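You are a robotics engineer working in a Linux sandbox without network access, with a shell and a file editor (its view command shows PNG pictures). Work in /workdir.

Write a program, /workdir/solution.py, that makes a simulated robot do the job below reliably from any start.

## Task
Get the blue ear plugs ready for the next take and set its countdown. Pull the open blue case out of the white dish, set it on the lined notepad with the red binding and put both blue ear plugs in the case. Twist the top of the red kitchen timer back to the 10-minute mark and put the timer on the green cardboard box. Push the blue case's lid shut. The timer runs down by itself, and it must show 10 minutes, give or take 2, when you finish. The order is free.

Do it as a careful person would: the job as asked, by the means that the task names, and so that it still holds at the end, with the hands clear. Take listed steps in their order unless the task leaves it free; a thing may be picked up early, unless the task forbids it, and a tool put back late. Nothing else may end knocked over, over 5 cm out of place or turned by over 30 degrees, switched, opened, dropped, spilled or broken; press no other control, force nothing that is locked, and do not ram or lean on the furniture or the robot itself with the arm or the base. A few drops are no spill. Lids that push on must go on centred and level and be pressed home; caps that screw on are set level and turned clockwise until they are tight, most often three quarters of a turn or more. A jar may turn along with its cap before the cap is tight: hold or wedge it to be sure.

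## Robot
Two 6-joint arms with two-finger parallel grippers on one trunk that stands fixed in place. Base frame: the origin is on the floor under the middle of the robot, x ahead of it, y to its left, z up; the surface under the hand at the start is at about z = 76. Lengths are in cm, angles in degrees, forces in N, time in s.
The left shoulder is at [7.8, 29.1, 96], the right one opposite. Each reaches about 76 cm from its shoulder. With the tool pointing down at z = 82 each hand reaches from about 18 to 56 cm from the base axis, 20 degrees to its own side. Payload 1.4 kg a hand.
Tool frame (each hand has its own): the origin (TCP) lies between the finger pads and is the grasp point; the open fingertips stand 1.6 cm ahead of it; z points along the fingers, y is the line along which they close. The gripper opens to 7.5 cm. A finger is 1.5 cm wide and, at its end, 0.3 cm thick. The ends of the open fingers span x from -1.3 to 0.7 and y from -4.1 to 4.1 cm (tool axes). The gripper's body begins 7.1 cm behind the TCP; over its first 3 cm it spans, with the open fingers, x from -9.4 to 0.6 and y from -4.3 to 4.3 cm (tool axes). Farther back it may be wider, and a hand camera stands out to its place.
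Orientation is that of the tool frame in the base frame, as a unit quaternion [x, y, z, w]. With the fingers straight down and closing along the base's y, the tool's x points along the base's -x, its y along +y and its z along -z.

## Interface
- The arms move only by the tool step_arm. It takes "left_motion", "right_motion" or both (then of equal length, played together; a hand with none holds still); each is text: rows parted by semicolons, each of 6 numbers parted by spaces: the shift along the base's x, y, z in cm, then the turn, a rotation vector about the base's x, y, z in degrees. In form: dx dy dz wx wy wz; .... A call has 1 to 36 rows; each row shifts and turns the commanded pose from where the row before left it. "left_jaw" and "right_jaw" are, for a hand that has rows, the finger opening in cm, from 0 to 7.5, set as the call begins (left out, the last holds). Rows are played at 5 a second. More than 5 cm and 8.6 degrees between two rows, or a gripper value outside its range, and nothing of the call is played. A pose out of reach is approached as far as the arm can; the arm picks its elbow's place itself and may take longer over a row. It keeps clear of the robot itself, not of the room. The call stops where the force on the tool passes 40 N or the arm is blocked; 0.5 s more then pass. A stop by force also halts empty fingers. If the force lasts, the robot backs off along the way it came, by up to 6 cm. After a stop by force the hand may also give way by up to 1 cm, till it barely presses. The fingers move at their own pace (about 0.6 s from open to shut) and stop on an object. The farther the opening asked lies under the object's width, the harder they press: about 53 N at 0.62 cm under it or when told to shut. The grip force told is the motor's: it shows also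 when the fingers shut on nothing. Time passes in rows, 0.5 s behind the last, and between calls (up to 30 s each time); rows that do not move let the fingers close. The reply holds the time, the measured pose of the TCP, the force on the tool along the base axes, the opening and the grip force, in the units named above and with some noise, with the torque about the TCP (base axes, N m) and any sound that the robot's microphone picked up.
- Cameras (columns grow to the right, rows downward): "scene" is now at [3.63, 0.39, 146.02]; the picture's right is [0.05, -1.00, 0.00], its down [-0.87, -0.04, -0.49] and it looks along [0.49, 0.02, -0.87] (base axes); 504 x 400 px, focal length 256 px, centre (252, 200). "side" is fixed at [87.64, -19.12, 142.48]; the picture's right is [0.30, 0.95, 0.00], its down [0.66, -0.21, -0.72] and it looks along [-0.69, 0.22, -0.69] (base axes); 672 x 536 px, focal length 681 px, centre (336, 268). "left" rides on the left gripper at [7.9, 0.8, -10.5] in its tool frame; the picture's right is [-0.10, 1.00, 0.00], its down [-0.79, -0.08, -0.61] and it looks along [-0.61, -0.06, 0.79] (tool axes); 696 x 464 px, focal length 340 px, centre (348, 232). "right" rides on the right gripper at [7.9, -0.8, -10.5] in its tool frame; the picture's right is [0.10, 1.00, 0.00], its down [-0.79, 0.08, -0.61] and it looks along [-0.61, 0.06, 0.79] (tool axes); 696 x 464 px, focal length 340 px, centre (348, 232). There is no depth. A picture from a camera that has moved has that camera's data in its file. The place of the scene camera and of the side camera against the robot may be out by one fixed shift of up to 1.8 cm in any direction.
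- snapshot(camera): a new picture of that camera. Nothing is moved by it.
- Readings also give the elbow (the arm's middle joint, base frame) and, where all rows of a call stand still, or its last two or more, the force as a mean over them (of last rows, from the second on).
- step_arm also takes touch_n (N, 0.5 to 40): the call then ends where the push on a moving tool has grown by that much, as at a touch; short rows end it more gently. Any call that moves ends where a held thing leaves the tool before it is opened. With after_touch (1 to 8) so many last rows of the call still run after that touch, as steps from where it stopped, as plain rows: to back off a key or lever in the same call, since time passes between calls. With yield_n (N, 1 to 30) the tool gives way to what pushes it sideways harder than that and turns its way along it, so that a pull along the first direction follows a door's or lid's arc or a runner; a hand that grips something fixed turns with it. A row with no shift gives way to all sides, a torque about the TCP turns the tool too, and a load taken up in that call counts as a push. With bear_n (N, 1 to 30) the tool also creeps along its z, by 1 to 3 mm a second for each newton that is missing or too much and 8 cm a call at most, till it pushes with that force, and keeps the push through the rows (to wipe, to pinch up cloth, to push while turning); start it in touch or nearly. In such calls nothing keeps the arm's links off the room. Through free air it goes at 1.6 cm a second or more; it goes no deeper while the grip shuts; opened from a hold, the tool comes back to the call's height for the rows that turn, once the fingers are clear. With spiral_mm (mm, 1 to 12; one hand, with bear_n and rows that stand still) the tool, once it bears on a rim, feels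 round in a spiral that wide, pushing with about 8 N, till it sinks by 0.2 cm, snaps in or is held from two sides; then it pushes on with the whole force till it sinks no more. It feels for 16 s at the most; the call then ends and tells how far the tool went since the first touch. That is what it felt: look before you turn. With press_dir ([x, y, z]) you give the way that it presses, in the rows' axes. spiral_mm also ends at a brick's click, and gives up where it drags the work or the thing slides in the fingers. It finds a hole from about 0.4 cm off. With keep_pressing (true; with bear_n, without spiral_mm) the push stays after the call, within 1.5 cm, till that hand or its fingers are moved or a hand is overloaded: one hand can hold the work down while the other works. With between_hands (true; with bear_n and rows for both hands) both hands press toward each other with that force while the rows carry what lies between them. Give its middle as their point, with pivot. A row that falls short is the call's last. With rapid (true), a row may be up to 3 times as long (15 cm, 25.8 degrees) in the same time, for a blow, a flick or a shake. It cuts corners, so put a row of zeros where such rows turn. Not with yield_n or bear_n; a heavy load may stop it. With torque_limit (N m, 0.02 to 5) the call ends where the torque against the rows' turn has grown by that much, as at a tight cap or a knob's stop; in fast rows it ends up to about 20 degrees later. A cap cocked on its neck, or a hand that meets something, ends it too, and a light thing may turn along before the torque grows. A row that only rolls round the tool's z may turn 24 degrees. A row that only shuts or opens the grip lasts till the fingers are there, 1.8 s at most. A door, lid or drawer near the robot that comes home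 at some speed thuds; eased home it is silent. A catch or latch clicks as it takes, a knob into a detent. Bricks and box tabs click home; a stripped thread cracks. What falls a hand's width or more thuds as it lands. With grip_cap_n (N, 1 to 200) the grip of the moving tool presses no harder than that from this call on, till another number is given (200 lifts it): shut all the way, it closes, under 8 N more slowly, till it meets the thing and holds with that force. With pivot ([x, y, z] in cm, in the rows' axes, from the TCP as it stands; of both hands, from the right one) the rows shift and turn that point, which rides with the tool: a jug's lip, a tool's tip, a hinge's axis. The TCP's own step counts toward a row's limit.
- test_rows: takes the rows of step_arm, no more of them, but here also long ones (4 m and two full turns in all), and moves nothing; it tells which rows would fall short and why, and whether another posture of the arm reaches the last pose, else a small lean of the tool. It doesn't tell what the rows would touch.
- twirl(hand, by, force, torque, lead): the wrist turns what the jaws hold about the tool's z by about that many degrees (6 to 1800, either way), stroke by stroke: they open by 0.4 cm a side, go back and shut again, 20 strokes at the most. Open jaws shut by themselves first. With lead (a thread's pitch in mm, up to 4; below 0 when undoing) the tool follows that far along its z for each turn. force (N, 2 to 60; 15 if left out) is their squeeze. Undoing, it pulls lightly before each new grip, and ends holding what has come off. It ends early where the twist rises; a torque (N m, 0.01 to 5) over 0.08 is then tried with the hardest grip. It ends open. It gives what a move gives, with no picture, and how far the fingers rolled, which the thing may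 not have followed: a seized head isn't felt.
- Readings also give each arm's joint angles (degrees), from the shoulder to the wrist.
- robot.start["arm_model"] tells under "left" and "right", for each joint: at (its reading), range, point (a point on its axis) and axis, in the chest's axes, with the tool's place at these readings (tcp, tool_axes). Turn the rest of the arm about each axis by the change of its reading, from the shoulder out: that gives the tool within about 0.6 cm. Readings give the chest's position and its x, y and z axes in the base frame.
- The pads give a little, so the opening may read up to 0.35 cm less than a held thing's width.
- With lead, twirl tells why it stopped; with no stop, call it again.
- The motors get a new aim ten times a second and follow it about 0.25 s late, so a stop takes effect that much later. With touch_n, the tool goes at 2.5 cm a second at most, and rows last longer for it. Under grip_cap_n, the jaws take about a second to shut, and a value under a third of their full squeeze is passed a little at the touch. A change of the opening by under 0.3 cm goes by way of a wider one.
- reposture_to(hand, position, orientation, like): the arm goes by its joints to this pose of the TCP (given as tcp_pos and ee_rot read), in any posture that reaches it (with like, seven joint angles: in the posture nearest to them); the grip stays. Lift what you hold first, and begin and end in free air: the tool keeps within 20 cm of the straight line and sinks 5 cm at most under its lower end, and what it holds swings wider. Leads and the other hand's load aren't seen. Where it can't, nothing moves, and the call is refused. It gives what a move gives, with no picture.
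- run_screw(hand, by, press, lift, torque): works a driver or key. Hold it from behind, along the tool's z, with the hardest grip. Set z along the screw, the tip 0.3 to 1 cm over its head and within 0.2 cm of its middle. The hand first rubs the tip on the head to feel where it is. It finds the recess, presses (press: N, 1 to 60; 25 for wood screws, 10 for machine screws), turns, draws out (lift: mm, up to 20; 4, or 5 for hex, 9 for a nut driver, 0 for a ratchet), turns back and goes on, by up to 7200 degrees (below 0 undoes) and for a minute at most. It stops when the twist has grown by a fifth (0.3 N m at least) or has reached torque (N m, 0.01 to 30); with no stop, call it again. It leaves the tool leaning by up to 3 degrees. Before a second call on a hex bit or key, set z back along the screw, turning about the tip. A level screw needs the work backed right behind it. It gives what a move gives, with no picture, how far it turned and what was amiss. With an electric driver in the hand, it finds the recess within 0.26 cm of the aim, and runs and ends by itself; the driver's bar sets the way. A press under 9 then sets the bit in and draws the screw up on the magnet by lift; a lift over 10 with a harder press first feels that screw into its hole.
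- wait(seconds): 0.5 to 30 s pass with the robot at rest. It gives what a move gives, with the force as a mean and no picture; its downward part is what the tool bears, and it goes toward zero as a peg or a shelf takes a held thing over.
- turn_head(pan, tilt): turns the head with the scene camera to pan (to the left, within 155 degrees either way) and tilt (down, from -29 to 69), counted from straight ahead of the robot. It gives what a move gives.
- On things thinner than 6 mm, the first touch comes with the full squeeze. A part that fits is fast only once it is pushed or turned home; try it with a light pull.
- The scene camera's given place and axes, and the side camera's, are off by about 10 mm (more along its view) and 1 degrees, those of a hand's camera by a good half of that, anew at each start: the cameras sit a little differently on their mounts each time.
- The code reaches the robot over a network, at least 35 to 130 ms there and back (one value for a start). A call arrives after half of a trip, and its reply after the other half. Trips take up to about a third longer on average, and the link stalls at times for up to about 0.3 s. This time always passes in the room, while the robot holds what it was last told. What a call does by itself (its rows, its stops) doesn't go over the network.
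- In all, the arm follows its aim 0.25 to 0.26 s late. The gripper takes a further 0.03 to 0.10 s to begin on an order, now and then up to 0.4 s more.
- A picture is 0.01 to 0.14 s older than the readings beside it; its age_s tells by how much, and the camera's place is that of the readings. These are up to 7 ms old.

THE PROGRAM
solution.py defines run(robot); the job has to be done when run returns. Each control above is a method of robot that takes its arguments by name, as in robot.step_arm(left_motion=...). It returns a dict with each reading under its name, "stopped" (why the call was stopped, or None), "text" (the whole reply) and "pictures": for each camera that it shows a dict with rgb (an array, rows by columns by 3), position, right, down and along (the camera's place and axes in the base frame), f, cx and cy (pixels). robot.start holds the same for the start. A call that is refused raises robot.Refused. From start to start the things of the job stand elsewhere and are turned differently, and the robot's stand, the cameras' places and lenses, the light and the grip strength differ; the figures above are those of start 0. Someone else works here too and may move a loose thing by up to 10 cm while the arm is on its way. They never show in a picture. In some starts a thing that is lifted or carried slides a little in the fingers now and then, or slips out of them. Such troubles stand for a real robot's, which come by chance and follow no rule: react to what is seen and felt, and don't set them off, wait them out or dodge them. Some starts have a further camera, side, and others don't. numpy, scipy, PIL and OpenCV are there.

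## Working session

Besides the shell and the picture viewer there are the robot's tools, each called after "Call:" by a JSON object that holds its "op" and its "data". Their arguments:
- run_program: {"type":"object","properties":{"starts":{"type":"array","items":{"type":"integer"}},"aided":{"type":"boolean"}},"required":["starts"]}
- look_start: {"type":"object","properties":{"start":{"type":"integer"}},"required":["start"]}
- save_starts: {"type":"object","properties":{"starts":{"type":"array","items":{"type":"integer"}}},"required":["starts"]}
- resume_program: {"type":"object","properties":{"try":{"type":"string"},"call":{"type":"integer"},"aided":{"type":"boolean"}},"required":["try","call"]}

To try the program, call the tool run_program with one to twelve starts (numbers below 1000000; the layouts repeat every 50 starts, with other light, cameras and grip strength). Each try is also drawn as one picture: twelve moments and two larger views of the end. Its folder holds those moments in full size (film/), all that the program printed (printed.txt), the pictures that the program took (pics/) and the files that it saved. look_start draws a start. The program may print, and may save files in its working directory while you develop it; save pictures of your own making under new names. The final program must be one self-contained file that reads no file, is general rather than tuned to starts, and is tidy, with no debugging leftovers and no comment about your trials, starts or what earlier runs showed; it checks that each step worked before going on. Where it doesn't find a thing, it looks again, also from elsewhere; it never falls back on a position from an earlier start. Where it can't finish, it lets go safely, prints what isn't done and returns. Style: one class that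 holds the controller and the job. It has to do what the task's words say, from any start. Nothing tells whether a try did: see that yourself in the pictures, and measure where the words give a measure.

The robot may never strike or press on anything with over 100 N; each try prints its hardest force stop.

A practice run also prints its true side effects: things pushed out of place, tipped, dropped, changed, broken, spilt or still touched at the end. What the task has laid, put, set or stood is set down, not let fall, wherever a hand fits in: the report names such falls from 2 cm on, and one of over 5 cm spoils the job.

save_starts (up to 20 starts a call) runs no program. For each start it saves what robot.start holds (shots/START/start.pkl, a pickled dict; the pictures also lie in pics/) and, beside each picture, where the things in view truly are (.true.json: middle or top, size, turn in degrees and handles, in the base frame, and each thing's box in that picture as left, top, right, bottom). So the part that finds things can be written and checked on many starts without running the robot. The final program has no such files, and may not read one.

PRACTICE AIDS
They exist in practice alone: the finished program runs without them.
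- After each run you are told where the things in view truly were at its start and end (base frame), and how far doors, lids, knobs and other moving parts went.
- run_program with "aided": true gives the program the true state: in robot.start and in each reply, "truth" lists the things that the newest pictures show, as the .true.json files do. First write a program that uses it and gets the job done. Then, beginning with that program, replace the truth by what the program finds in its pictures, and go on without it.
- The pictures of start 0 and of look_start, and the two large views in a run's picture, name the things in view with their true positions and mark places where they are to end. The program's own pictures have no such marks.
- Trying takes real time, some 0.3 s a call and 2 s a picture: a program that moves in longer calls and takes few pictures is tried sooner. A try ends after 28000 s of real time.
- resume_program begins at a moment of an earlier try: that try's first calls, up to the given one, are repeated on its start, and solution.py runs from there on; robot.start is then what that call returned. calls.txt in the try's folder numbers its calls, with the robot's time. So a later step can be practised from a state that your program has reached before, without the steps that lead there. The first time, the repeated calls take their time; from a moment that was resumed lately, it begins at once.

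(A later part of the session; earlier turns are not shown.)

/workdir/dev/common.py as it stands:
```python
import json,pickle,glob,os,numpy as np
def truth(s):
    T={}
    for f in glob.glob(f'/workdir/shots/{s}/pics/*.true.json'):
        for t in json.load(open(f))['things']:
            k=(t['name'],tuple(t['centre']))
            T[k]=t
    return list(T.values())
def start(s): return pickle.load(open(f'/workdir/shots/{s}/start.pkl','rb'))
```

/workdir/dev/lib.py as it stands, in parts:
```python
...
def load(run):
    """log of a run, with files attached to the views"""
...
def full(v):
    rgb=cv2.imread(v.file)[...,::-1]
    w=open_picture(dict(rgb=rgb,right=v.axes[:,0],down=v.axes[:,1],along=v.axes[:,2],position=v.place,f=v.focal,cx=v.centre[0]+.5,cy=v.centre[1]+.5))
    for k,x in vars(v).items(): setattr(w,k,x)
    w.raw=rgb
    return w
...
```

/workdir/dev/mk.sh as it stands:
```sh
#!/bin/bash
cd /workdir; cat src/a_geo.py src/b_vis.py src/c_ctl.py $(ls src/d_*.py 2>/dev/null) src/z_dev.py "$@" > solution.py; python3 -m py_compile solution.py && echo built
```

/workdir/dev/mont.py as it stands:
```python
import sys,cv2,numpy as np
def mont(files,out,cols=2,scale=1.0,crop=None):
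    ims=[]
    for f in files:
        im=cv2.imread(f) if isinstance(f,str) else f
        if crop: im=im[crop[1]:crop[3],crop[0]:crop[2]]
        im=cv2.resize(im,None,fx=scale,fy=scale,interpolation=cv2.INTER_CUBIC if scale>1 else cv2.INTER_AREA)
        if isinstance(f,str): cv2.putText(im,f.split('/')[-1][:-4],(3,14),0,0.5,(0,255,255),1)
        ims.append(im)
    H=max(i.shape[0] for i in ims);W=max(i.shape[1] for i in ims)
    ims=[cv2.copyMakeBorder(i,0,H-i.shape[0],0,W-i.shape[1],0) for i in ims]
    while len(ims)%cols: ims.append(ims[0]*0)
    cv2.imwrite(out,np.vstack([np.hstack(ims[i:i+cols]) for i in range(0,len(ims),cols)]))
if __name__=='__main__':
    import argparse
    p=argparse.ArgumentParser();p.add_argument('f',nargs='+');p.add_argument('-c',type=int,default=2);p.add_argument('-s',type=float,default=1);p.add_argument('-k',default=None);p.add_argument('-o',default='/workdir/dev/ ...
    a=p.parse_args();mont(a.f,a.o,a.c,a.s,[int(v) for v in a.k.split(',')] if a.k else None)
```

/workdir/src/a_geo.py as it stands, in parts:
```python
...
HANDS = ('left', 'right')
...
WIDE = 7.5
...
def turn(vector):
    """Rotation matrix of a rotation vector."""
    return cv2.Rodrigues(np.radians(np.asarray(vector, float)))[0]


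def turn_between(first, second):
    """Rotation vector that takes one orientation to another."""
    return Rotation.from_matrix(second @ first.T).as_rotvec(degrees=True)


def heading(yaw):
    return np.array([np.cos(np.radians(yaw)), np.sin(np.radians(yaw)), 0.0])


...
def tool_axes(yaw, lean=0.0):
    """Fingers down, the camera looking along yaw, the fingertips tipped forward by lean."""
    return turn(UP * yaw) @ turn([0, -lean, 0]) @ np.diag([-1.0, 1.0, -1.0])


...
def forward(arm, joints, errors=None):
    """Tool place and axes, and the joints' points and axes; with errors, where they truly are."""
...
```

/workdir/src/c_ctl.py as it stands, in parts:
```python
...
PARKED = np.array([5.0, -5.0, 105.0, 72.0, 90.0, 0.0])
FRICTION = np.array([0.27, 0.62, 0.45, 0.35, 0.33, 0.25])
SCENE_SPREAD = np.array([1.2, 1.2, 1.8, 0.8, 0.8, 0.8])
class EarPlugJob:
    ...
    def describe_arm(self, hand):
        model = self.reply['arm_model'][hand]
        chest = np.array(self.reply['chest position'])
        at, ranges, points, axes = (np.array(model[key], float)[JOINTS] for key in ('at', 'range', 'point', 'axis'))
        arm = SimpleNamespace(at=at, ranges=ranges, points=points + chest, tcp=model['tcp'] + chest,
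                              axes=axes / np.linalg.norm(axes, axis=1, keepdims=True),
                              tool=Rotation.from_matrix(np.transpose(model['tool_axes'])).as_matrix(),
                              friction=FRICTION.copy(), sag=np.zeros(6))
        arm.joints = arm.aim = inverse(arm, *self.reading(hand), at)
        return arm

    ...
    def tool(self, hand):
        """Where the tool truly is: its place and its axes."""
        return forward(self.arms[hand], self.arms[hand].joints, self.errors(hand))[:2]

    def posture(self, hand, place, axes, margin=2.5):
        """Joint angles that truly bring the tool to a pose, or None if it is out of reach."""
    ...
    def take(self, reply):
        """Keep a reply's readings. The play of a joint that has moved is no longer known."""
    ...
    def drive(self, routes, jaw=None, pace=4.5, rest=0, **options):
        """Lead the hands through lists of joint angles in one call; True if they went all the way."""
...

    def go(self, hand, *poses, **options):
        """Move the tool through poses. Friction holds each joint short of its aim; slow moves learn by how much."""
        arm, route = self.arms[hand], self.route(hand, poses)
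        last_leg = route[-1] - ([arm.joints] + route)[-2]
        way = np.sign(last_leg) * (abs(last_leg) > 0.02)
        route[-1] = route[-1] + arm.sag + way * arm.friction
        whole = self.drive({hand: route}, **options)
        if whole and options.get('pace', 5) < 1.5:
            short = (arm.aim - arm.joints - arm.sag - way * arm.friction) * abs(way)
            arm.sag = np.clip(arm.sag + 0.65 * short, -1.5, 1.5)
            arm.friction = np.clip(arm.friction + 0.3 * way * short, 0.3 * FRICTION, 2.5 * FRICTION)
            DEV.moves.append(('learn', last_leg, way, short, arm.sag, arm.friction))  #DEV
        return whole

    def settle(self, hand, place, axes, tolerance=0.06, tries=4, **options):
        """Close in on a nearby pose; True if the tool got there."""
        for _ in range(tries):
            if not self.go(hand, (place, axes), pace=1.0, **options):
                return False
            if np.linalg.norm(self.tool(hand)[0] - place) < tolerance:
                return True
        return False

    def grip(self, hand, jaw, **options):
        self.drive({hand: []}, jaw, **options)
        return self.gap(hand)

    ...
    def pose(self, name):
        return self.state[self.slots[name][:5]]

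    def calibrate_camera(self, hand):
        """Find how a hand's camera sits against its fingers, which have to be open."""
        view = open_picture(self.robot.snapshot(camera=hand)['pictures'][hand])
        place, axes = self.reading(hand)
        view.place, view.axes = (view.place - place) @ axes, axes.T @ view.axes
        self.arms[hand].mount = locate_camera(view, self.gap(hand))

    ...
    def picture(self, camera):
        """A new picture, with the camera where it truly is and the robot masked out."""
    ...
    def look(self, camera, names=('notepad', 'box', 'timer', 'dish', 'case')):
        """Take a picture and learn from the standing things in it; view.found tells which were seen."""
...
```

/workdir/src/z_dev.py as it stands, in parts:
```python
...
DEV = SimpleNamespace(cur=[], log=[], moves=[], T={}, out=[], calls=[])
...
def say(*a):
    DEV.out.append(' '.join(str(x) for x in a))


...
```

```bash
cd /workdir; grep -v "^#" runs/007_start25/out.txt | sed 's/ sag.*F / F /; s/  */ /g; s/0\././g' | cut -c1-170 | head -90
```

```text
 #5 look scene not(0) box(0) tim(0) cas(0) .1s
 #6 look left not(1) box(1) .2s
 #7 look right not(1) tim(0) cas(3) .3s
 #9 look left cas(4) .1s
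 0 0 err [.06 .1 .15] leg [ .51 .86 1.08 -1.67 -2.07 2.81] short [ .03 -.16 .61 -.68 -.3 .06] F [.28 .57 .63 .55 .42 .27]
 0 1 err [ .05 -.12 -.18] leg [ .03 -.16 .61 -.67 -.3 .06] short [-.04 -.22 -.05 .38 .21 .04] F [.27 .64 .62 .44 .36 .28]
 0 2 err [-.01 .26 -.15] leg [-.04 -.22 -.05 .38 .21 .04] short [ .27 -.02 -.33 .15 -.19 -.19] F [.19 .64 .72 .48 .3 .22]
 0 3 err [-.03 -.06 .11] leg [ .26 -.02 -.33 .15 -.19 -.19] short [-.01 .08 .13 -.21 .27 .32] F [.18 .62 .68 .42 .22 .13]
 after wait [-.06 -.16 .17]
 1 0 err [ .11 -.19 .21] leg [ .13 1.02 -2.45 3.14 2.99 -3.7 ] short [-.15 -.03 .57 -.28 .01 -.16] F [.14 .61 .51 .34 .22 .17]
 1 1 err [.05 .03 .04] leg [-.15 -.04 .57 -.28 .02 -.16] short [ .15 .21 -.24 .31 . -.2 ] F [.09 .55 .44 .25 .22 .23]
 1 2 err [-.13 -.02 -.05] leg [ .15 .21 -.24 .31 .15 -.2 ] short [-.14 -. -.12 -.11 -.13 -.02] F [.08 .55 .47 .21 .19 .24]
 1 3 err [.11 .02 .03] leg [-.14 -. -.12 -.11 -.13 -.02] short [ .1 -. .17 .03 .08 .2 ] F [.08 .55 .42 .2 .16 .18]
 2 0 err [-.22 .06 -.12] leg [ .2 .69 -1.43 .88 .1 .3 ] short [-.05 .26 -.73 .26 -.01 .06] F [.08 .63 .64 .28 .16 .2 ]
 2 1 err [ . . -.01] leg [-.05 .26 -.73 .26 -.01 .06] short [-. .13 -.24 .25 -. -.22] F [.08 .66 .72 .36 .16 .13]
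 3 0 err [-.08 -.25 -.28] leg [-.6 -6.03 1.2 -6.49 -1.87 -.41] short [-.46 -.79 .61 -.4 -.23 -.04] F [.22 .9 .9 .48 .23 .15]
 3 1 err [-. .11 -.06] leg [-.46 -.79 .61 -.4 -.23 -.04] short [ .19 -.13 .06 -.13 .13 -.02] F [.16 .94 .92 .52 .19 .15]
 3 2 err [-.04 .02 -.03] leg [ .19 -.13 .06 -.13 .13 -.02] short [-.02 -.02 -.03 -.05 .01 .25] F [.15 .95 .91 .53 .19 .08]
 3 3 err [ .66 -.19 .64] leg [-.02 -.02 -.03 -.05 .01 .25] short [. .22 1.13 .06 . .16] F [.15 .88 .57 .52 .19 .13]
 4 0 err [-.44 .2 -.35] leg [ 1.29 2.8 -3.04 1.95 2.13 4.91] short [ .07 .02 -.88 -.02 .17 -.06] F [.18 .89 .83 .51 .24 .11]
 4 1 err [ .05 -.09 .02] leg [ .07 .02 -.88 -.02 .17 -.06] short [-.18 -.2 .37 -. -.26 -.03] F [.12 .83 .72 .51 .16 .12]
 4 2 err [-.2 .15 -.29] leg [-.18 -.2 .37 -.19 -.26 -.03] short [ .15 .09 -.83 .45 .19 .01] F [.08 .8 .47 .37 .11 .11]
 4 3 err [-.14 .11 -.13] leg [ .15 .09 -.83 .45 .19 .01] short [ .09 . -.31 -.01 .06 -. ] F [.11 .8 .56 .37 .13 .11]
 5 0 err [ .04 -.15 .13] leg [-1.12 3.25 -6.46 3.12 -.49 -4.66] short [-.17 . .3 -.13 -.14 -.4 ] F [.16 .8 .47 .33 .17 .23]
 5 1 err [ .1 -.01 -.01] leg [-.17 . .3 -.13 -.14 -.4 ] short [-.06 . -.1 .31 -.2 .2 ] F [.18 .8 .44 .24 .23 .18]
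 5 2 err [-.11 .08 -.06] leg [-.06 .05 -.1 .31 -.2 .2 ] short [ .13 .02 -.18 -.1 .23 -.02] F [.14 .8 .49 .21 .16 .17]
 5 3 err [-.05 -.03 -.03] leg [ .13 .02 -.18 -.1 .23 -.02] short [ .01 -.08 .06 -.12 .2 -. ] F [.14 .78 .48 .25 .22 .17]
 after wait [-.04 -.04 -.03]
 6 0 err [-.03 .04 .12] leg [ .01 .14 -.01 -.27 .2 -.03] short [ . .1 . -.26 -.04 . ] F [.14 .81 .48 .32 .21 .17]
 6 1 err [.02 .03 .06] leg [ .01 .1 .1 -.26 -.04 . ] short [ . .09 -. -.01 .05 -. ] F [.14 .84 .47 .33 .19 .17]
 6 2 err [ .04 -.04 -.03] leg [ .07 .09 -. -.01 .05 -.06] short [-.11 .02 -. . -.2 .04] F [.11 .84 .47 .33 .13 .16]
 6 3 err [ .07 .13 -.04] leg [-.11 .02 -.1 .24 -.2 .04] short [ .17 .11 -.27 .33 -.06 .05] F [.08 .88 .55 .43 .15 .17]
 7 0 err [-.04 .02 .18] leg [-.44 -4.19 4.56 -.05 -1.51 .45] short [-.01 .39 -.2 -. .05 .35] F [.09 .76 .49 .43 .13 .28]
 7 1 err [.04 .01 .02] leg [-.01 .39 -.2 -. .05 .35] short [-. .01 .05 . -.06 .15] F [.09 .76 .48 .43 .11 .32]
 8 0 err [ .05 -.08 -.21] leg [ 2.46 1.85 .27 -2.5 3.04 3.32] short [ .04 -.43 .23 .08 .16 -.48] F [.1 .63 .55 .4 .16 .18]
 8 1 err [-.27 .2 -.12] leg [ .04 -.43 .23 .08 .16 -.48] short [ .13 -.05 -.22 -.47 .11 .06] F [.14 .65 .48 .26 .19 .16]
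 8 2 err [ .28 -.1 .32] leg [ .13 -.05 -.22 -.47 .11 .06] short [ .02 .14 .51 -. -.06 .02] F [.14 .6 .33 .26 .18 .17]
 8 3 err [ .02 -.06 -.05] leg [ .02 .14 .51 -. -.06 .02] short [-. .08 -.26 . .13 -.05] F [.14 .63 .25 .26 .14 .15]
 9 0 err [ .28 -.17 .08] leg [-1.95 -2.97 2.51 2.06 -3.96 -3.62] short [-.22 -.07 .32 .41 -.49 -.33] F [.21 .65 .35 .38 .28 .25]
 9 1 err [-.34 .13 -.15] leg [-.22 -.07 .32 .41 -.49 -.33] short [-.04 .07 -.48 -.28 -.01 .08] F [.22 .63 .2 .3 .29 .23]
 9 2 err [ .19 -.07 -.08] leg [-.04 .07 -.48 -.28 -.01 .08] short [ . -.17 .09 .44 -. -.13] F [.22 .58 .18 .17 .29 .18]
 9 3 err [ .05 -.15 .04] leg [ . -.17 .09 .44 -.06 -.13] short [-. -.08 .22 . .22 .22] F [.22 .6 .24 .17 .22 .12]
 10 0 err [-.02 .02 .02] leg [ .32 .14 -.17 .16 .29 .63] short [ . -.03 .09 -.16 .01 .1 ] F [.22 .59 .22 .12 .22 .15]
 after wait [-.02 -. .03]
 11 0 err [.2 .07 .1 ] leg [ 1.27 5.01 -3.01 -4.37 1.92 1.2 ] short [ .11 .01 .2 .08 -.1 .4 ] F [.26 .6 .16 .1 .2 .27]
 11 1 err [-.15 .05 -.15] leg [ .11 .01 .2 .08 -.1 .4 ] short [ .05 . -.4 .15 .14 -.3 ] F [.27 .6 .14 .15 .15 .18]
 11 2 err [-.1 -.01 -.08] leg [ .05 .02 -.4 .15 .14 -.3 ] short [-.06 . -.22 .07 .03 -.04] F [.25 .6 .2 .17 .16 .19]
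 11 3 err [-.01 .2 -.08] leg [-.06 .02 -.22 .07 .03 -.04] short [ .25 . -.24 .07 .08 .16] F [.18 .6 .27 .19 .19 .14]
 12 0 err [ .05 -.08 -.03] leg [-.87 -.86 -2.19 5.32 -1.85 .44] short [-.12 -.24 .32 -.11 -.15 -.07] F [.21 .67 .17 .16 .23 .12]
 12 1 err [.14 .01 .15] leg [-.12 -.24 .32 -.11 -.15 -.07] short [ .03 -.01 .38 -.17 -.18 -.04] F [.2 .67 .29 .21 .29 .13]
 12 2 err [-.09 -.15 -.03] leg [ .03 -.01 .38 -.17 -.18 -.04] short [-.21 . -.32 .29 .06 .06] F [.14 .67 .19 .12 .27 .11]
 12 3 err [-.14 .09 -.07] leg [-.21 .16 -.32 .29 .06 .06] short [ .03 .11 -.35 .01 .02 .07] F [.13 .7 .3 .13 .27 .14]
 13 0 err [ .22 -.11 .35] leg [ .34 -3.26 2.52 .9 1.01 .76] short [ .09 .05 .76 -.38 .31 .19] F [.16 .69 .53 .1 .37 .19]
 13 1 err [-.19 .11 -.17] leg [ .09 .05 .76 -.38 .31 .19] short [ .03 -.02 -.39 -.02 -.05 -.18] F [.17 .68 .41 .11 .35 .14]
 13 2 err [ .02 -.2 .23] leg [ .03 -.02 -.39 -.02 -.05 -.18] short [-.25 . .46 -.35 -.05 -.1 ] F [.09 .68 .27 .22 .37 .17]
 13 3 err [ .09 -.06 .13] leg [-.25 .05 .46 -.35 -.05 -.1 ] short [ .12 .02 .27 -.08 .32 -.13] F [.08 .69 .35 .24 .27 .21]
 14 0 err [-.12 .13 -.14] leg [ .09 -.06 -.48 .75 .31 -.16] short [-.02 -.05 -.25 -.06 -.29 -.09] F [.08 .7 .43 .22 .19 .24]
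 14 1 err [ .37 -.24 .38] leg [-.02 -.05 -.25 -.06 -.29 -.09] short [-. .14 .68 .15 -.05 .04] F [.08 .66 .23 .18 .2 .23]
 14 2 err [-.32 .03 -.17] leg [-.12 .14 .68 .15 -.05 .04] short [-.08 -.01 -.4 -.22 .1 -.18] F [.11 .66 .14 .11 .17 .17]
 14 3 err [-.1 .12 -.12] leg [-.08 -.01 -.4 -.22 .1 -.18] short [ .03 . -.36 .09 -.2 -.17] F [.1 .66 .24 .1 .11 .22]
 15 0 err [-.02 -.02 .09] leg [-.35 4.86 -6.3 -.24 .83 .45] short [-.04 .36 -.41 .33 . .03] F [.11 .77 .36 .1 .11 .23]
 15 1 err [ .05 -.07 .01] leg [-.04 .36 -.41 .33 . .03] short [-.04 -.13 .24 -.06 . -. ] F [.12 .73 .29 .1 .11 .23]
 15 2 err [ .07 -.04 .14] leg [-.04 -.13 .24 -.06 .04 -. ] short [-.01 -.08 .47 -.33 .07 . ] F [.12 .75 .43 .2 .13 .23]
 15 3 err [-.08 .01 -.03] leg [-.01 -.08 .47 -.33 .07 .27] short [-. .11 -.25 .08 .07 .03] F [.12 .72 .36 .18 .15 .24]
 after wait [-.08 .02 -.03]
 16 0 err [ .06 .19 -.02] leg [ 1.28 -3.66 7.45 -4.65 2.49 .67] short [ .29 -.17 .23 -.28 .13 .28] F [.21 .77 .43 .26 .19 .32]
 16 1 err [-.02 . -.03] leg [ .29 -.17 .23 -.28 .13 .28] short [ .01 -.17 .21 -.24 .08 .15] F [.22 .82 .49 .34 .22 .37]
 17 0 err [.16 .09 .03] leg [-2.79 5.59 -5.62 2.88 -1.85 -1.43] short [ .1 .24 -.31 .56 -.19 .3 ] F [.19 .89 .58 .5 .27 .28]
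 17 1 err [-.01 -.1 .06] leg [ .1 .24 -.31 .56 -.19 .3 ] short [-.09 -.08 .28 -.25 .08 -.04] F [.16 .87 .5 .43 .25 .26]
 17 2 err [.18 .08 .02] leg [-.09 -.08 .28 -.25 .08 -.04] short [ .13 -.04 .13 .18 -.18 -.03] F [.12 .88 .53 .38 .2 .27]
 17 3 err [-.57 .06 -.22] leg [ .13 -.04 .13 .18 -.18 -.03] short [-.15 .52 -1.43 .3 .17 .01] F [.08 .73 .14 .47 .15 .27]
 18 0 err [ .46 -.12 .11] leg [-.14 -1.32 1.78 -1.07 .17 .02] short [ .04 -.4 .98 .03 -.14 -. ] F [.08 .85 .43 .46 .1 .27]
 18 1 err [-.29 .1 -.06] leg [ .04 -.4 .98 .03 -.14 -.13] short [-.02 .25 -.59 -.07 .03 .04] F [.08 .77 .25 .44 .1 .26]
 18 2 err [ .13 -.1 . ] leg [-.02 .25 -.59 -.07 .03 .04] short [-. -.21 .38 -.01 -.07 -.12] F [.08 .71 .14 .44 .1 .22]
 18 3 err [ .01 -.03 .02] leg [-.07 -.21 .38 -.01 -.07 -.12] short [-.03 -.12 .23 -. -.03 -.09] F [.09 .74 .21 .44 .11 .25]
 19 0 err [-.09 .07 .02] leg [ 1.87 1.67 -4.45 2.43 -.34 -.91] short [ .05 .22 -.34 .07 -. -.14] F [.11 .81 .31 .46 .11 .29]
 19 1 err [-.16 .01 -.18] leg [ .05 .22 -.34 .07 -. -.14] short [-.04 -.39 .22 -.44 . -.01] F [.09 .69 .24 .33 .11 .29]
 19 2 err [ .02 -.03 -.1 ] leg [-.04 -.39 .22 -.44 .09 -.01] short [-.06 -.31 .29 -.16 -.11 -. ] F [.11 .79 .33 .38 .1 .29]
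 19 3 err [ .03 -.04 -.05] leg [-.06 -.31 .29 -.16 -.11 -.13] short [-.07 -.19 .22 -.09 -.13 -.14] F [.13 .84 .4 .41 .14 .33]
 20 0 err [ .03 -.13 .3 ] leg [-.62 -4.83 5.33 -2.53 -2.43 1.13] short [-.2 .56 -.22 .25 -.11 .27] F [.19 .67 .33 .33 .17 .42]
 20 1 err [-. .05 .25] leg [-.2 .56 -.22 .25 -.11 .27] short [ .16 .36 -.03 -.15 .18 -.23] F [.15 .78 .34 .29 .11 .35]
 20 2 err [ .1 -.04 -.05] leg [ .16 .36 -.03 -.15 .18 -.23] short [-.02 -.14 .12 .16 -.02 .21] F [.14 .74 .3 .24 .11 .28]
 20 3 err [-.07 .13 -.1 ] leg [-.02 -.14 .12 .16 -.02 .21] short [ . .13 -.45 .23 . -. ] F [.14 .7 .17 .31 .11 .28]
 after wait [-.13 .08 -.11]
 21 0 err [ .29 -.06 -.05] leg [ 1.13 -1.92 7.16 -5.11 3.34 1.71] short [ .23 -.75 1.12 -.46 .33 .02] F [.21 .93 .5 .44 .21 .29]
 21 1 err [-.11 -.01 -.07] leg [ .23 -.75 1.12 -.46 .33 .02] short [-.13 .42 -.85 .73 -.14 -. ] F [.17 .8 .25 .23 .17 .29]
 21 2 err [-.08 .12 -.14] leg [-.13 .42 -.85 .73 -.14 -.04] short [ .14 .03 -.4 .23 .1 .06] F [.13 .81 .37 .29 .14 .27]
 21 3 err [-.15 .01 -.07] leg [ .14 .03 -.4 .23 .1 .06] short [-.08 . -.18 -.09 -.02 -.01] F [.1 .81 .42 .27 .13 .27]
 22 0 err [ .1 .01 -.02] leg [-.1 -.64 1.58 -1.2 -.02 -.02] short [ .1 -.22 .33 -.13 . .05] F [.08 .88 .52 .31 .13 .25]
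 22 1 err [ .08 -.11 .05] leg [ .1 -.22 .33 -.13 .08 .05] short [-.13 -.15 .38 -.16 -.09 -.05] F [.08 .92 .63 .35 .11 .24]
```

```bash
cd /workdir; cat > dev/ex5.py <<'EOF'


def experiment(j):
    j.go('left', (np.array([42, 14, 88.]), tool_axes(-30, 5))); j.go('right', (np.array([30, -20, 90.]), tool_axes(10, 0)))
    q0 = {h: j.arms[h].aim.copy() for h in HANDS}
    F = np.array([0.27, 0.62, 0.45, 0.35, 0.33, 0.25])
    seq = list(np.arange(0, 4, .25)) + list(np.arange(4, -2, -.25)) + list(np.arange(-2, 2, .25))
    for a in seq: j.drive({h: [q0[h] + a * F] for h in HANDS})
    for rows in (1, 3, 6):
        for a in (5, -1, 2, -1, 1.5, -1, 5, 2, 3, 2):
            j.drive({h: list(np.linspace(j.arms[h].aim, q0[h] + a * F, rows + 1)[1:]) for h in HANDS})
EOF
dev/mk.sh dev/ex5.py
```

```text
built
```

Call:
{"op": "run_program", "data": {"starts": [25], "aided": true}}

```text
start 25: the program ran to its end; ended at 88 s after 88 calls; force stops 0; side effects: none; picture: runs/008_start25/film.png
truly, at the start (base frame, cm): ear plug case middle [50.0, 9.0, 77.6], turned -90.0 degrees; test log pad middle [35.1, 4.5, 76.3], turned -7.0 degrees; two-flange ear plug middle [21.8, 7.4, 76.6], turned -17.0 degrees; two-flange ear plug middle [25.5, 4.2, 76.6], turned 6.0 degrees; dial middle [36.0, -15.0, 80.8], turned to 104.2 degrees (shut 0.0, open 355.0); kitchen timer middle [36.0, -15.0, 77.7], turned -90.0 degrees; large ear plug box middle [56.2, -10.2, 77.3], turned 95.0 degrees; ear plug case lid middle [46.7, 9.0, 80.1], turned to 120.0 degrees (shut 0.0, open 170.0); drying dish middle [50.0, 9.0, 77.2], turned -90.0 degrees; table tripod middle [50.1, -42.8, 94.2], turned -90.0 degrees
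truly, at the end (base frame, cm): ear plug case middle [50.0, 9.0, 77.6], turned -90.0 degrees; test log pad middle [35.1, 4.5, 76.3], turned -7.0 degrees; two-flange ear plug middle [21.8, 7.4, 76.6], turned -17.0 degrees; two-flange ear plug middle [25.5, 4.2, 76.6], turned 6.0 degrees; dial middle [36.0, -15.0, 80.8], turned to 95.4 degrees (shut 0.0, open 355.0); kitchen timer middle [36.0, -15.0, 77.7], turned -90.0 degrees; large ear plug box middle [56.2, -10.2, 77.3], turned 95.0 degrees; ear plug case lid middle [46.7, 9.0, 80.1], turned to 120.0 degrees (shut 0.0, open 170.0); drying dish middle [50.0, 9.0, 77.2], turned -90.0 degrees; table tripod middle [50.1, -42.8, 94.2], turned -90.0 degrees; camera cable middle [61.4, -38.1, 89.2]; right mouse button middle [64.8, -25.4, 78.5], slid to -0.0 (shut 0.0, open 0.1); mouse wheel middle [65.5, -26.6, 78.4], turned to -0.0 degrees (shut 0.0, open 360.0); mobile phone middle [45.3, -50.5, 108.4], turned -112.0 degrees; left mouse button middle [66.6, -27.6, 78.5], slid to -0.0 (shut 0.0, open 0.1); computer mouse middle [67.4, -25.1, 77.7], turned -141.0 degrees
truly, parts that move: dial turns from 0 (shut) to 355 (open) degrees: 104.2 at the start, 95.4 to 104.2 on the way, 95.4 at the end; ear plug case lid turns from 0 (shut) to 170 (open) degrees: 120 at the start, 120 to 120 on the way, 120 at the end; right mouse button slides from 0 (shut) to 1 (open) mm: -0 at the start, -0 to -0 on the way, -0 at the end; mouse wheel turns from 0 (shut) to 360 (open) degrees: -0 at the start, -0 to -0 on the way, -0 at the end; left mouse button slides from 0 (shut) to 1 (open) mm: -0 at the start, -0 to -0 on the way, -0 at the end
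```

```bash
cd /workdir/dev; python3 -c "import matplotlib; print(matplotlib.__version__)"; cat > t.py <<'EOF'
from lib import *
L=load('008')
ims=[]
for h in HANDS:
    M=[m for m in L['moves'] if m[0]==h]
    A=np.array([m[3] for m in M]);Q=np.array([m[4] for m in M]);a0=A[0].copy();A-=a0;Q-=a0
    for j in range(6):
        im=np.full((260,800,3),255,np.uint8);s=200/np.ptp(A[:,j])
        for X,c in ((A,(255,0,0)),(Q,(0,0,255))):
            P=np.c_[np.arange(len(X))*9+10,230-(X[:,j]-A[:,j].min())*s].astype(np.int32)
            cv2.polylines(im,[P],False,c,1,cv2.LINE_AA)
            for p in P: cv2.circle(im,tuple(map(int,p)),2,c,-1)
        cv2.putText(im,f'{h} J{j} range {np.ptp(A[:,j]):.2f}',(5,15),0,.5,(0,0,0));ims.append(im)
mont([ims[i//2+6*(i%2)] for i in range(12)],'m.png',2)
EOF
python3 t.py
```

```text
Traceback (most recent call last):
  File "<string>", line 1, in <module>
    import matplotlib; print(matplotlib.__version__)
    ^^^^^^^^^^^^^^^^^
ModuleNotFoundError: No module named 'matplotlib'
```

View /workdir/dev/m.png

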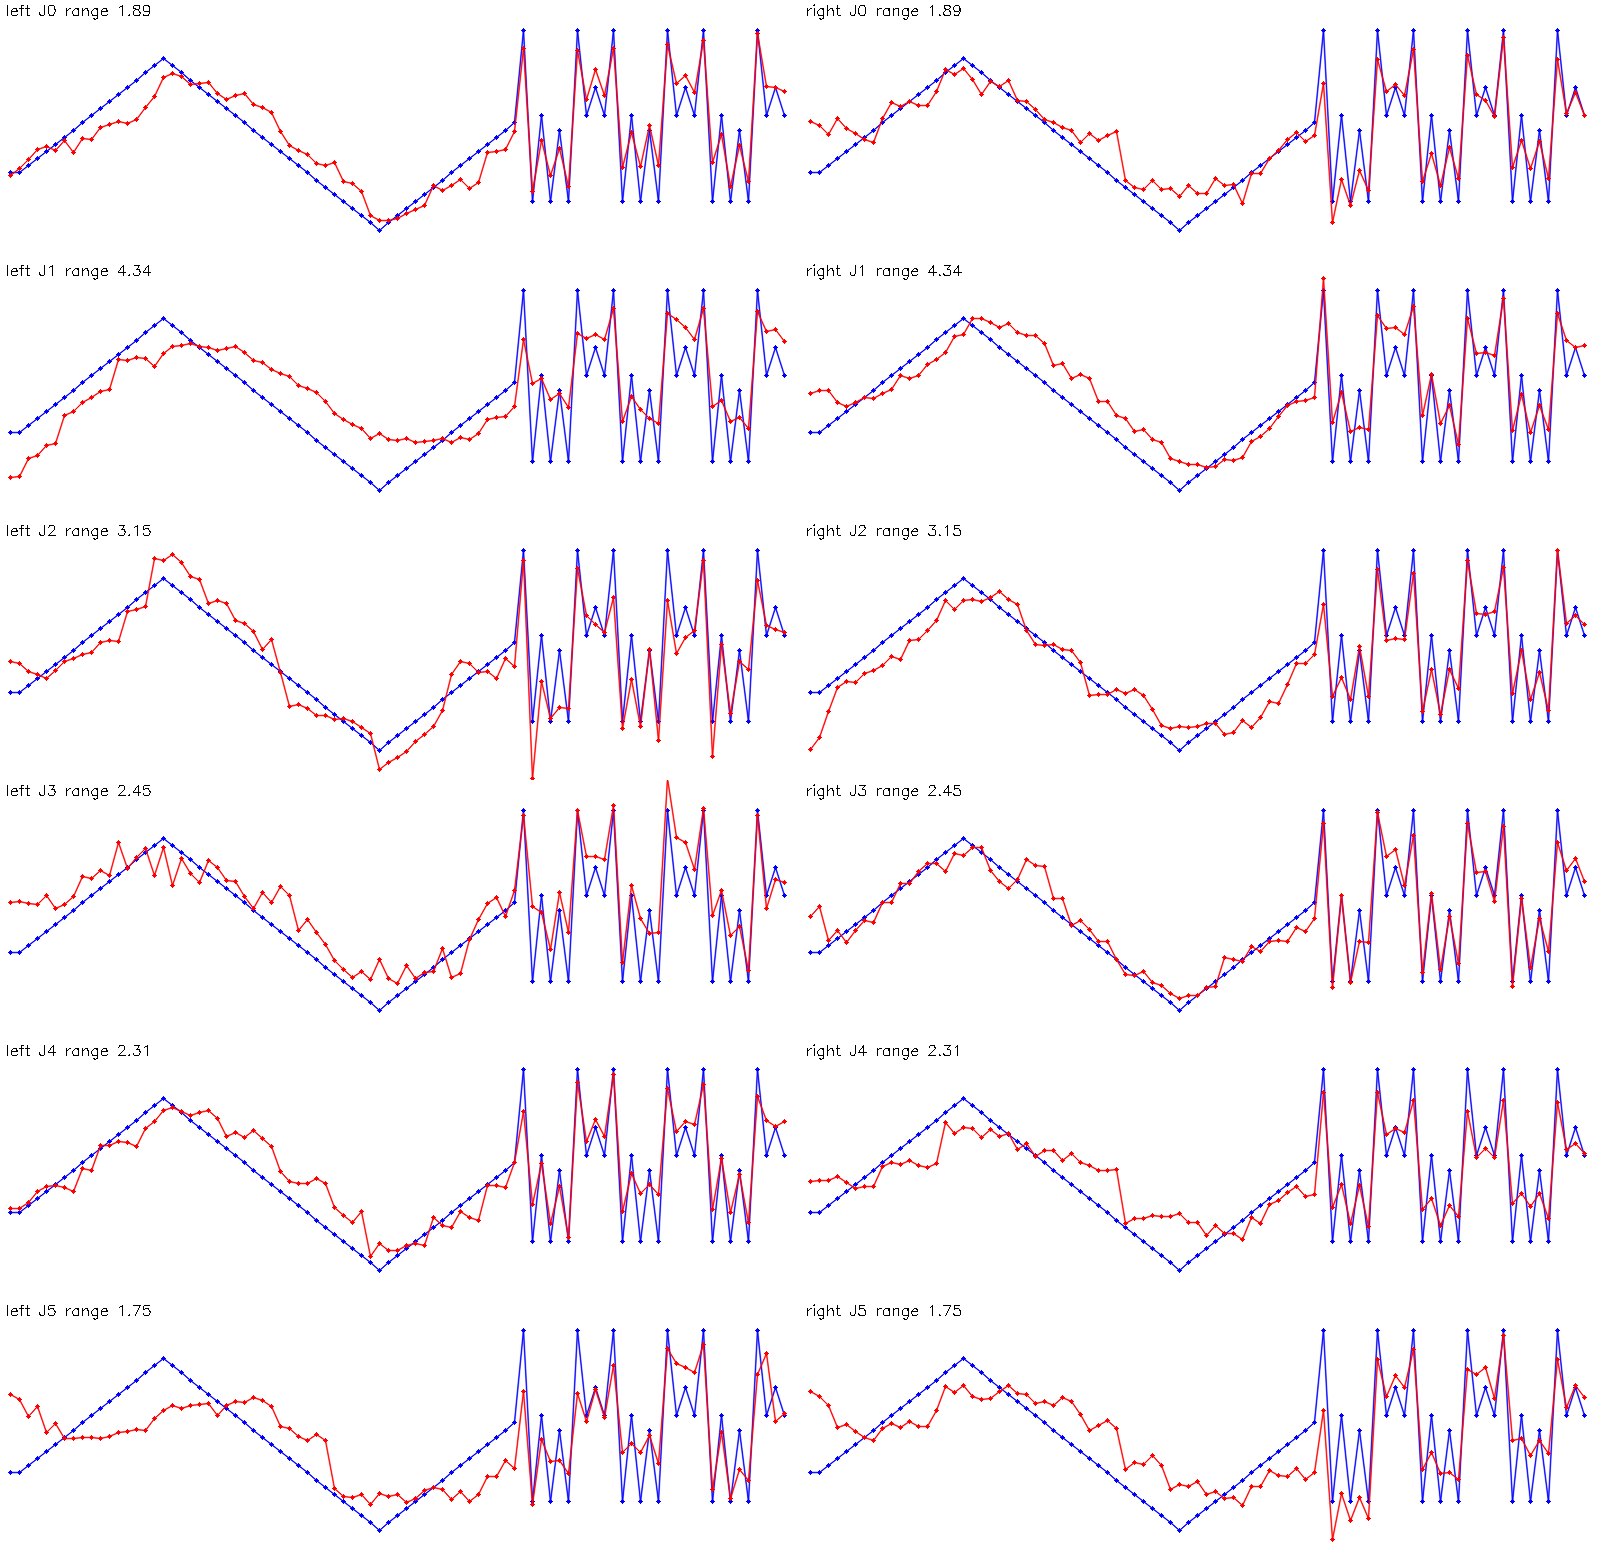

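```bash
cd /workdir/dev; cat > t.py <<'EOF'
from lib import *
L=load('008')
C=[c for c in L['calls'] if c[0]=='step_arm']
M=[m for m in L['moves'] if m[0]=='left']
arm=L['arms']['left']
for c,m in list(zip(C[2:],M[1:]))[8:30]:
    r=c[2];print(r['left_tcp_pos'],r['left_ee_rot'],r['left_joint angles'],m[4],forward(arm,m[3])[0]-r['left_tcp_pos'],r['left_force'])
print(C[5][2]['text'])
L=load('007')
for i,c in enumerate(L['calls']):
    if c[0]=='wait':
        a=L['calls'][i-2][2];r=c[2];print(a['left_tcp_pos'],r['left_tcp_pos'],a['left_ee_rot'],r['left_ee_rot'],a['left_joint angles'],r['left_joint angles'])
EOF
python3 t.py | cut -c1-260
```

```text
[41.36, 13.9, 87.06] [0.263, 0.964, -0.007, 0.024] [25.0, 36.0, 0.0, 81.6, 59.5, 89.7, -5.5] [24.98 36.08 81.58 59.5  89.67 -5.53] [-0.16 -0.05 -0.42] [-0.7, 0.9, 0.4]
[41.23, 13.97, 86.92] [0.264, 0.964, -0.004, 0.021] [25.1, 36.2, 0.0, 81.7, 59.6, 90.0, -5.5] [25.09 36.21 81.73 59.6  89.96 -5.54] [-0.16 -0.09 -0.41] [-3.7, 2.1, -0.1]
[41.23, 13.95, 86.88] [0.264, 0.964, -0.004, 0.021] [25.1, 36.3, 0.0, 81.7, 59.5, 90.0, -5.5] [25.12 36.26 81.76 59.53 89.96 -5.51] [-0.28 -0.04 -0.5 ] [0.4, -0.3, 1.5]
[40.98, 14.06, 86.49] [0.264, 0.964, -0.002, 0.012] [25.1, 36.8, 0.0, 81.8, 59.9, 90.0, -5.5] [25.15 36.91 81.75 59.94 90.01 -5.49] [-0.15 -0.12 -0.25] [2.1, -0.2, 0.1]
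[40.88, 14.11, 86.32] [0.264, 0.965, -0.002, 0.011] [25.1, 36.8, 0.0, 82.2, 59.6, 90.0, -5.5] [25.13 36.88 82.22 59.61 89.99 -5.47] [-0.17 -0.14 -0.21] [1.8, -1.1, -0.2]
[40.79, 14.11, 86.28] [0.264, 0.964, -0.002, 0.009] [25.1, 36.9, 0.0, 82.4, 59.6, 89.9, -5.5] [25.17 36.94 82.25 59.75 89.95 -5.46] [-0.21 -0.11 -0.3 ] [1.1, 0.0, 1.8]
[40.72, 14.13, 86.28] [0.265, 0.964, 0.0, 0.008] [25.3, 36.9, 0.0, 82.4, 59.8, 90.2, -5.4] [25.28 36.93 82.29 59.87 90.16 -5.46] [-0.26 -0.1  -0.43] [0.6, 0.0, 1.0]
[40.48, 14.18, 86.1] [0.265, 0.964, 0.001, 0.006] [25.4, 36.9, 0.0, 82.9, 59.7, 90.2, -5.4] [25.39 36.75 83.06 59.53 90.23 -5.36] [-0.15 -0.12 -0.38] [4.5, -1.8, 0.2]
[40.28, 14.18, 85.96] [0.266, 0.964, 0.003, 0.001] [25.6, 37.1, 0.0, 83.0, 59.9, 90.4, -5.2] [25.56 37.03 83.03 59.88 90.36 -5.29] [-0.07 -0.09 -0.36] [-2.7, 1.6, 0.8]
[40.38, 14.11, 85.8] [0.266, 0.964, 0.003, 0.003] [25.6, 37.2, 0.0, 83.1, 59.4, 90.4, -5.2] [25.61 37.19 83.12 59.41 90.4  -5.25] [-0.05 -0.05 -0.08] [2.5, -0.7, 0.9]
[40.32, 14.15, 85.85] [0.266, 0.964, 0.003, 0.001] [25.6, 37.2, 0.0, 83.0, 59.8, 90.4, -5.2] [25.58 37.22 82.99 59.74 90.36 -5.27] [ 0.14 -0.12  0.  ] [-3.4, 2.2, 0.2]
[40.5, 14.1, 85.89] [0.265, 0.964, 0.002, 0.004] [25.5, 37.2, 0.0, 82.8, 59.6, 90.4, -5.2] [25.5  37.25 82.77 59.56 90.3  -5.24] [ 0.08 -0.1   0.09] [-4.4, 2.2, -0.3]
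[40.58, 14.07, 85.94] [0.265, 0.964, 0.002, 0.006] [25.5, 37.2, 0.0, 82.8, 59.4, 90.4, -5.2] [25.51 37.18 82.73 59.45 90.34 -5.24] [ 0.13 -0.1   0.17] [1.7, -0.8, 0.2]
[40.66, 14.03, 86.1] [0.265, 0.964, 0.002, 0.007] [25.5, 37.2, 0.0, 82.4, 59.7, 90.4, -5.2] [25.52 37.17 82.35 59.72 90.37 -5.23] [ 0.17 -0.09  0.14] [2.2, -2.0, -1.2]
[40.71, 14.06, 86.13] [0.265, 0.964, 0.001, 0.008] [25.5, 37.2, 0.0, 82.3, 59.7, 90.4, -5.2] [25.42 37.09 82.39 59.63 90.27 -5.33] [ 0.24 -0.15  0.25] [0.2, 0.5, -0.5]
[40.77, 14.0, 86.1] [0.264, 0.965, -0.001, 0.009] [25.4, 37.2, 0.0, 82.3, 59.6, 90.1, -5.2] [25.36 37.14 82.35 59.47 90.07 -5.24] [ 0.3  -0.12  0.41] [-1.4, -0.3, -1.1]
[40.89, 13.93, 86.16] [0.264, 0.965, -0.001, 0.011] [25.4, 37.1, 0.0, 82.3, 59.3, 90.1, -5.2] [25.39 37.19 82.09 59.46 90.11 -5.21] [ 0.31 -0.08  0.48] [-0.3, 0.0, -1.4]
[40.99, 13.85, 86.25] [0.264, 0.964, -0.002, 0.014] [25.4, 37.1, 0.0, 81.9, 59.4, 90.1, -5.2] [25.41 37.06 82.04 59.28 90.05 -5.22] [ 0.33 -0.03  0.53] [-1.4, 0.7, -2.7]
[41.17, 13.86, 86.4] [0.263, 0.965, -0.002, 0.018] [25.3, 37.0, 0.0, 81.7, 59.3, 90.1, -5.2] [25.31 36.88 81.91 59.13 90.13 -5.18] [ 0.27 -0.07  0.52] [2.5, -1.1, -0.8]
[41.24, 13.82, 86.54] [0.263, 0.965, -0.003, 0.019] [25.3, 36.8, 0.0, 81.7, 59.2, 90.1, -5.2] [25.29 36.85 81.62 59.33 90.04 -5.21] [ 0.32 -0.05  0.51] [6.1, -2.9, -1.6]
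[41.24, 13.83, 86.58] [0.263, 0.965, -0.004, 0.02] [25.2, 36.8, 0.0, 81.7, 59.3, 89.9, -5.3] [25.24 36.68 81.78 59.2  89.94 -5.25] [ 0.44 -0.09  0.61] [-0.2, -1.3, -2.1]
[41.45, 13.79, 86.83] [0.263, 0.965, -0.007, 0.023] [25.0, 36.5, 0.0, 81.4, 59.3, 89.6, -5.5] [25.06 36.61 81.25 59.4  89.66 -5.43] [ 0.35 -0.08  0.5 ] [1.0, -0.9, -2.4]
time: 6.2
left_tcp_pos: [41.77, 13.7, 87.88]
left_ee_rot: [0.262, 0.964, -0.011, 0.038]
left_force: [-1.9, 1.6, 1.3]
left_wrist_torque: [0.0, 0.03, 0.05]
left_finger_gap: 7.49
left_grip_force: 0.0
left_joint angles: [24.9, 35.0, 0.0, 81.2, 59.3, 89.4, -5.5]
left_elbow: [21.49, 22.8, 117.58]
right_tcp_pos: [29.73, -20.02, 89.79]
right_ee_rot: [-0.087, 0.996, -0.001, -0.003]
right_force: [1.7, 0.4, 0.6]
right_wrist_torque: [0.02, 0.04, -0.01]
right_finger_gap: 7.49
right_grip_force: 0.1
right_joint angles: [21.0, 9.6, 0.0, 113.2, 57.6, 90.0, 10.9]
right_elbow: [11.99, -27.69, 122.02]
left joints allow a turn about the tool's z of: [110.0, -130.0]
right joints allow a turn about the tool's z of: [110.0, -130.0]
chest position: [-0.0, 0.01, 96.0]
chest axes: [[1.0, 0.0, 0.0], [0.0, 1.0, 0.0], [0.0, 0.0, 1.0]]
head pan, tilt: [12.3, 68.8]
[45.17, 11.21, 86.01] [45.14, 11.11, 86.07] [0.248, 0.963, -0.052, 0.089] [0.248, 0.963, -0.052, 0.09] [24.5, 39.0, 0.0, 78.7, 51.1, 85.9, -4.0] [24.6, 39.0, 0.0, 78.7, 51.1, 85.9, -4.0]
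[46.48, 11.99, 86.67] [46.49, 11.98, 86.67] [0.273, 0.957, -0.027, 0.096] [0.273, 0.957, -0.027, 0.096] [24.2, 40.4, 0.0, 74.8, 53.3, 88.6, -7.5] [24.2, 40.4, 0.0, 74.8, 53.3, 88.6, -7.5]
[43.82, 12.19, 87.17] [43.82, 12.17, 87.18] [0.275, 0.957, -0.045, 0.084] [0.275, 0.957, -0.045, 0.084] [24.5, 35.4, 0.0, 82.0, 52.3, 86.3, -7.1] [24.5, 35.4, 0.0, 81.9, 52.3, 86.3, -7.2]
[46.34, 11.36, 87.0] [46.34, 11.37, 87.0] [0.251, 0.963, -0.032, 0.094] [0.251, 0.963, -0.032, 0.094] [24.6, 40.9, 0.0, 73.3, 54.7, 88.3, -4.4] [24.6, 40.9, 0.0, 73.3, 54.7, 88.3, -4.4]
[45.06, 11.57, 86.52] [45.0, 11.52, 86.51] [0.254, 0.962, -0.049, 0.091] [0.254, 0.962, -0.049, 0.09] [24.3, 38.1, 0.0, 79.1, 51.6, 86.2, -4.9] [24.4, 38.1, 0.0, 79.1, 51.6, 86.2, -4.9]
[46.02, 11.69, 85.58] [46.03, 11.68, 85.6] [0.255, 0.963, -0.037, 0.086] [0.255, 0.963, -0.037, 0.086] [24.1, 41.4, 0.0, 75.7, 52.5, 87.4, -5.2] [24.1, 41.3, 0.0, 75.7, 52.5, 87.4, -5.2]
```

```bash
cd /workdir/dev; cat > t.py <<'EOF'
from lib import *
ims=[]
D=[[m for m in load(r)['moves'] if m[0]==h] for r,h in (('007','left'),('008','left'),('008','right'))]
for j in range(6):
    im=np.full((520,520,3),255,np.uint8);s=[220,110,130,160,200,200][j]
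    for t in np.arange(-3,3.1,.5):
        c=(0,0,0) if t==0 else (220,220,220);k=int(260+t*s);cv2.line(im,(k,0),(k,520),c);cv2.line(im,(0,k),(520,k),c)
    cv2.line(im,(0,520),(520,0),(180,180,180))
    for M,c in zip(D,((255,0,0),(0,0,255),(0,160,0))):
        for m in M: cv2.circle(im,(int(260+(m[3]-m[1])[j]*s),int(260-(m[4]-m[1])[j]*s)),2,c,-1)
    cv2.putText(im,f'J{j}',(5,15),0,.5,(0,0,0));ims.append(im)
mont(ims,'m.png',3)
EOF
python3 t.py
```

```text
(no output)
```

View /workdir/dev/m.png

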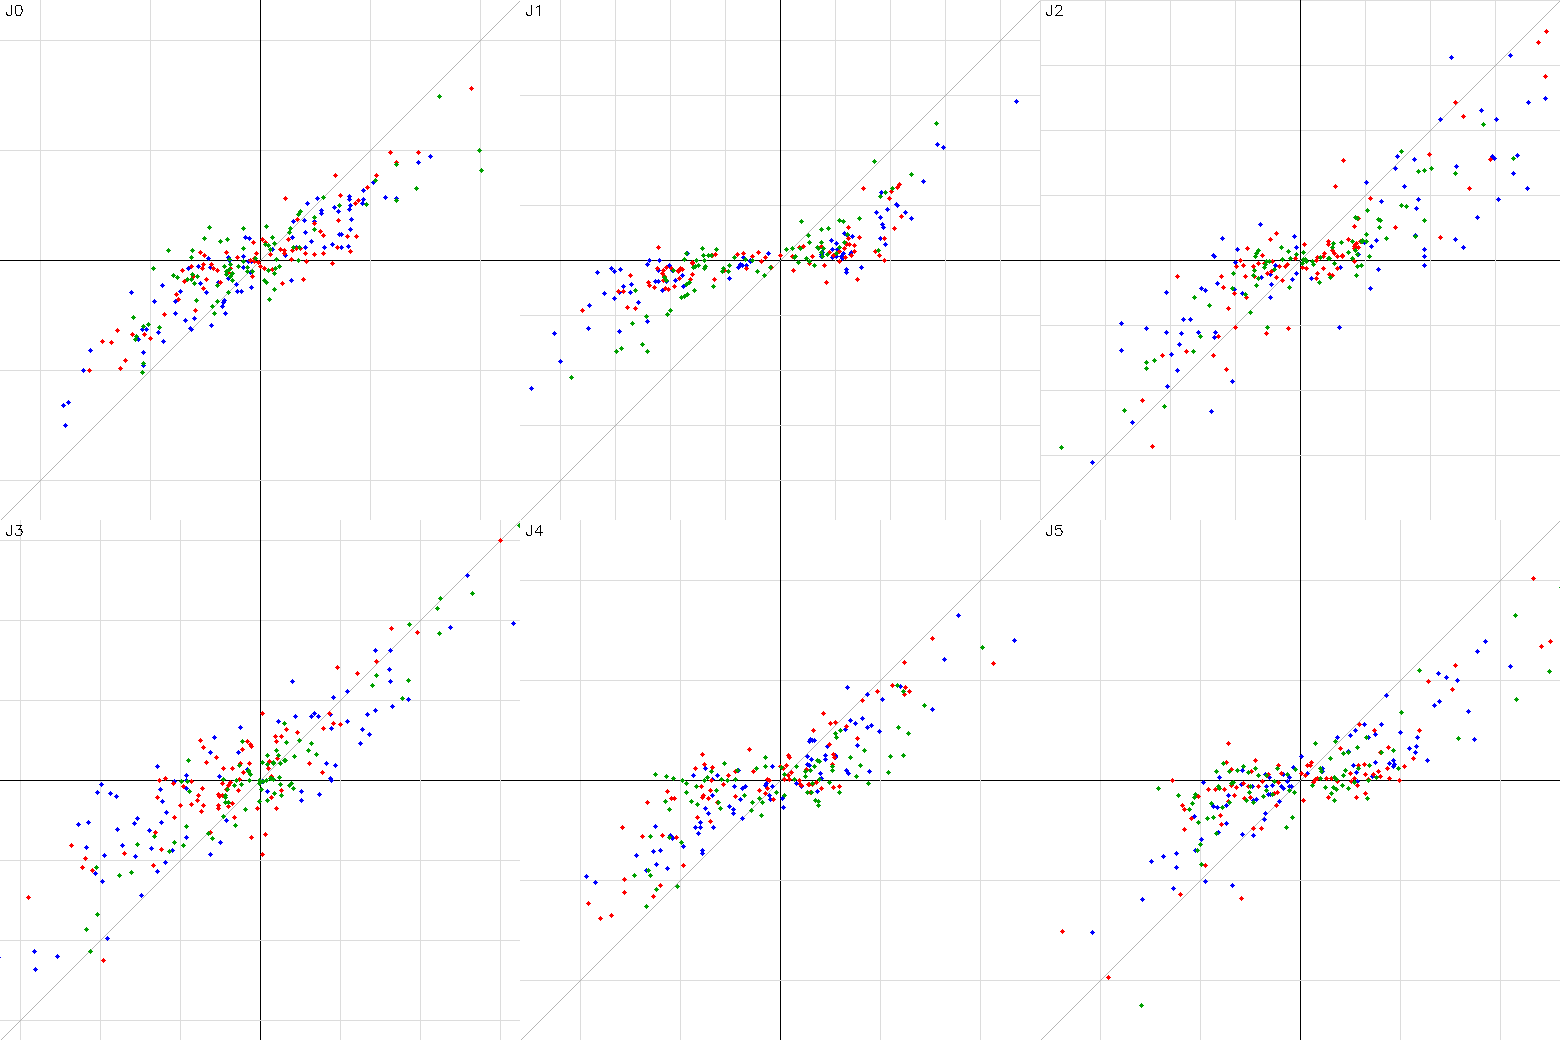

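```bash
cd /workdir; python3 - <<'EOF'
p='src/c_ctl.py';s=open(p).read()
s=s.replace("FRICTION = np.array([0.27, 0.62, 0.45, 0.35, 0.33, 0.25])","FRICTION = np.array([0.15, 0.66, 0.28, 0.2, 0.16, 0.25])\nCREEP = np.array([0.15, 0.13, 0.25, 0.3, 0.15, 0.12])")
s=s.replace("as_matrix(),\n                              friction=FRICTION.copy(), sag=np.zeros(6))","as_matrix(), sag=np.zeros(6))")
a=s.index("    def go(self");b=s.index("    def grip(self")
s=s[:a]+'''    def go(self, hand, *poses, **options):
        """Move the tool through poses, aiming past the last by what the joints' friction and sag hold back."""
        arm, route = self.arms[hand], self.route(hand, poses)
        last_leg = route[-1] - ([arm.joints] + route)[-2]
        return self.drive({hand: route[:-1] + [route[-1] + arm.sag + FRICTION * np.tanh(last_leg / CREEP)]}, **options)

    def settle(self, hand, place, axes, tolerance=0.1, tries=5, **options):
        """Close in on a nearby pose; True if the tool got there."""
        arm = self.arms[hand]
        for _ in range(tries):
            if not self.go(hand, (place, axes), pace=1.0, **options):
                return False
            arm.sag = np.clip(arm.sag + 0.2 * (self.posture(hand, place, axes) - arm.joints), -0.6, 0.6)
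            now, now_axes = self.tool(hand)
            say('      settle', now - place)  #DEV
            if (abs(now - place) < tolerance).all():
                return True
            axes = turn(0.3 * turn_between(now_axes, axes)) @ now_axes
        return False

'''+s[b:]
open(p,'w').write(s)
EOF
cat > dev/ex5.py <<'EOF'


def survey(j):
    j.take(j.robot.turn_head(pan=0, tilt=58))
    j.drive({h: [PARKED] for h in HANDS}, WIDE, rest=1)
    for h in HANDS: j.calibrate_camera(h)
    j.look('scene')
    for h in HANDS: j.look(h)

def experiment(j):
    survey(j); c = j.pose('case'); rng = np.random.default_rng(0)
    R = tool_axes(-30, 10); p0 = np.r_[c[:2], 86] - heading(-30) * 6
    j.go('left', (p0, R)); j.look('left')
    for i in range(24):
        p = p0 + rng.uniform(-1, 1, 3) * (1.5 if i % 2 else 0.4)
        say(i); j.settle('left', p, R, 0.07)
        v = j.picture('left')
    say(j.arms['left'].sag)
EOF
dev/mk.sh dev/ex5.py
```

```text
built
```

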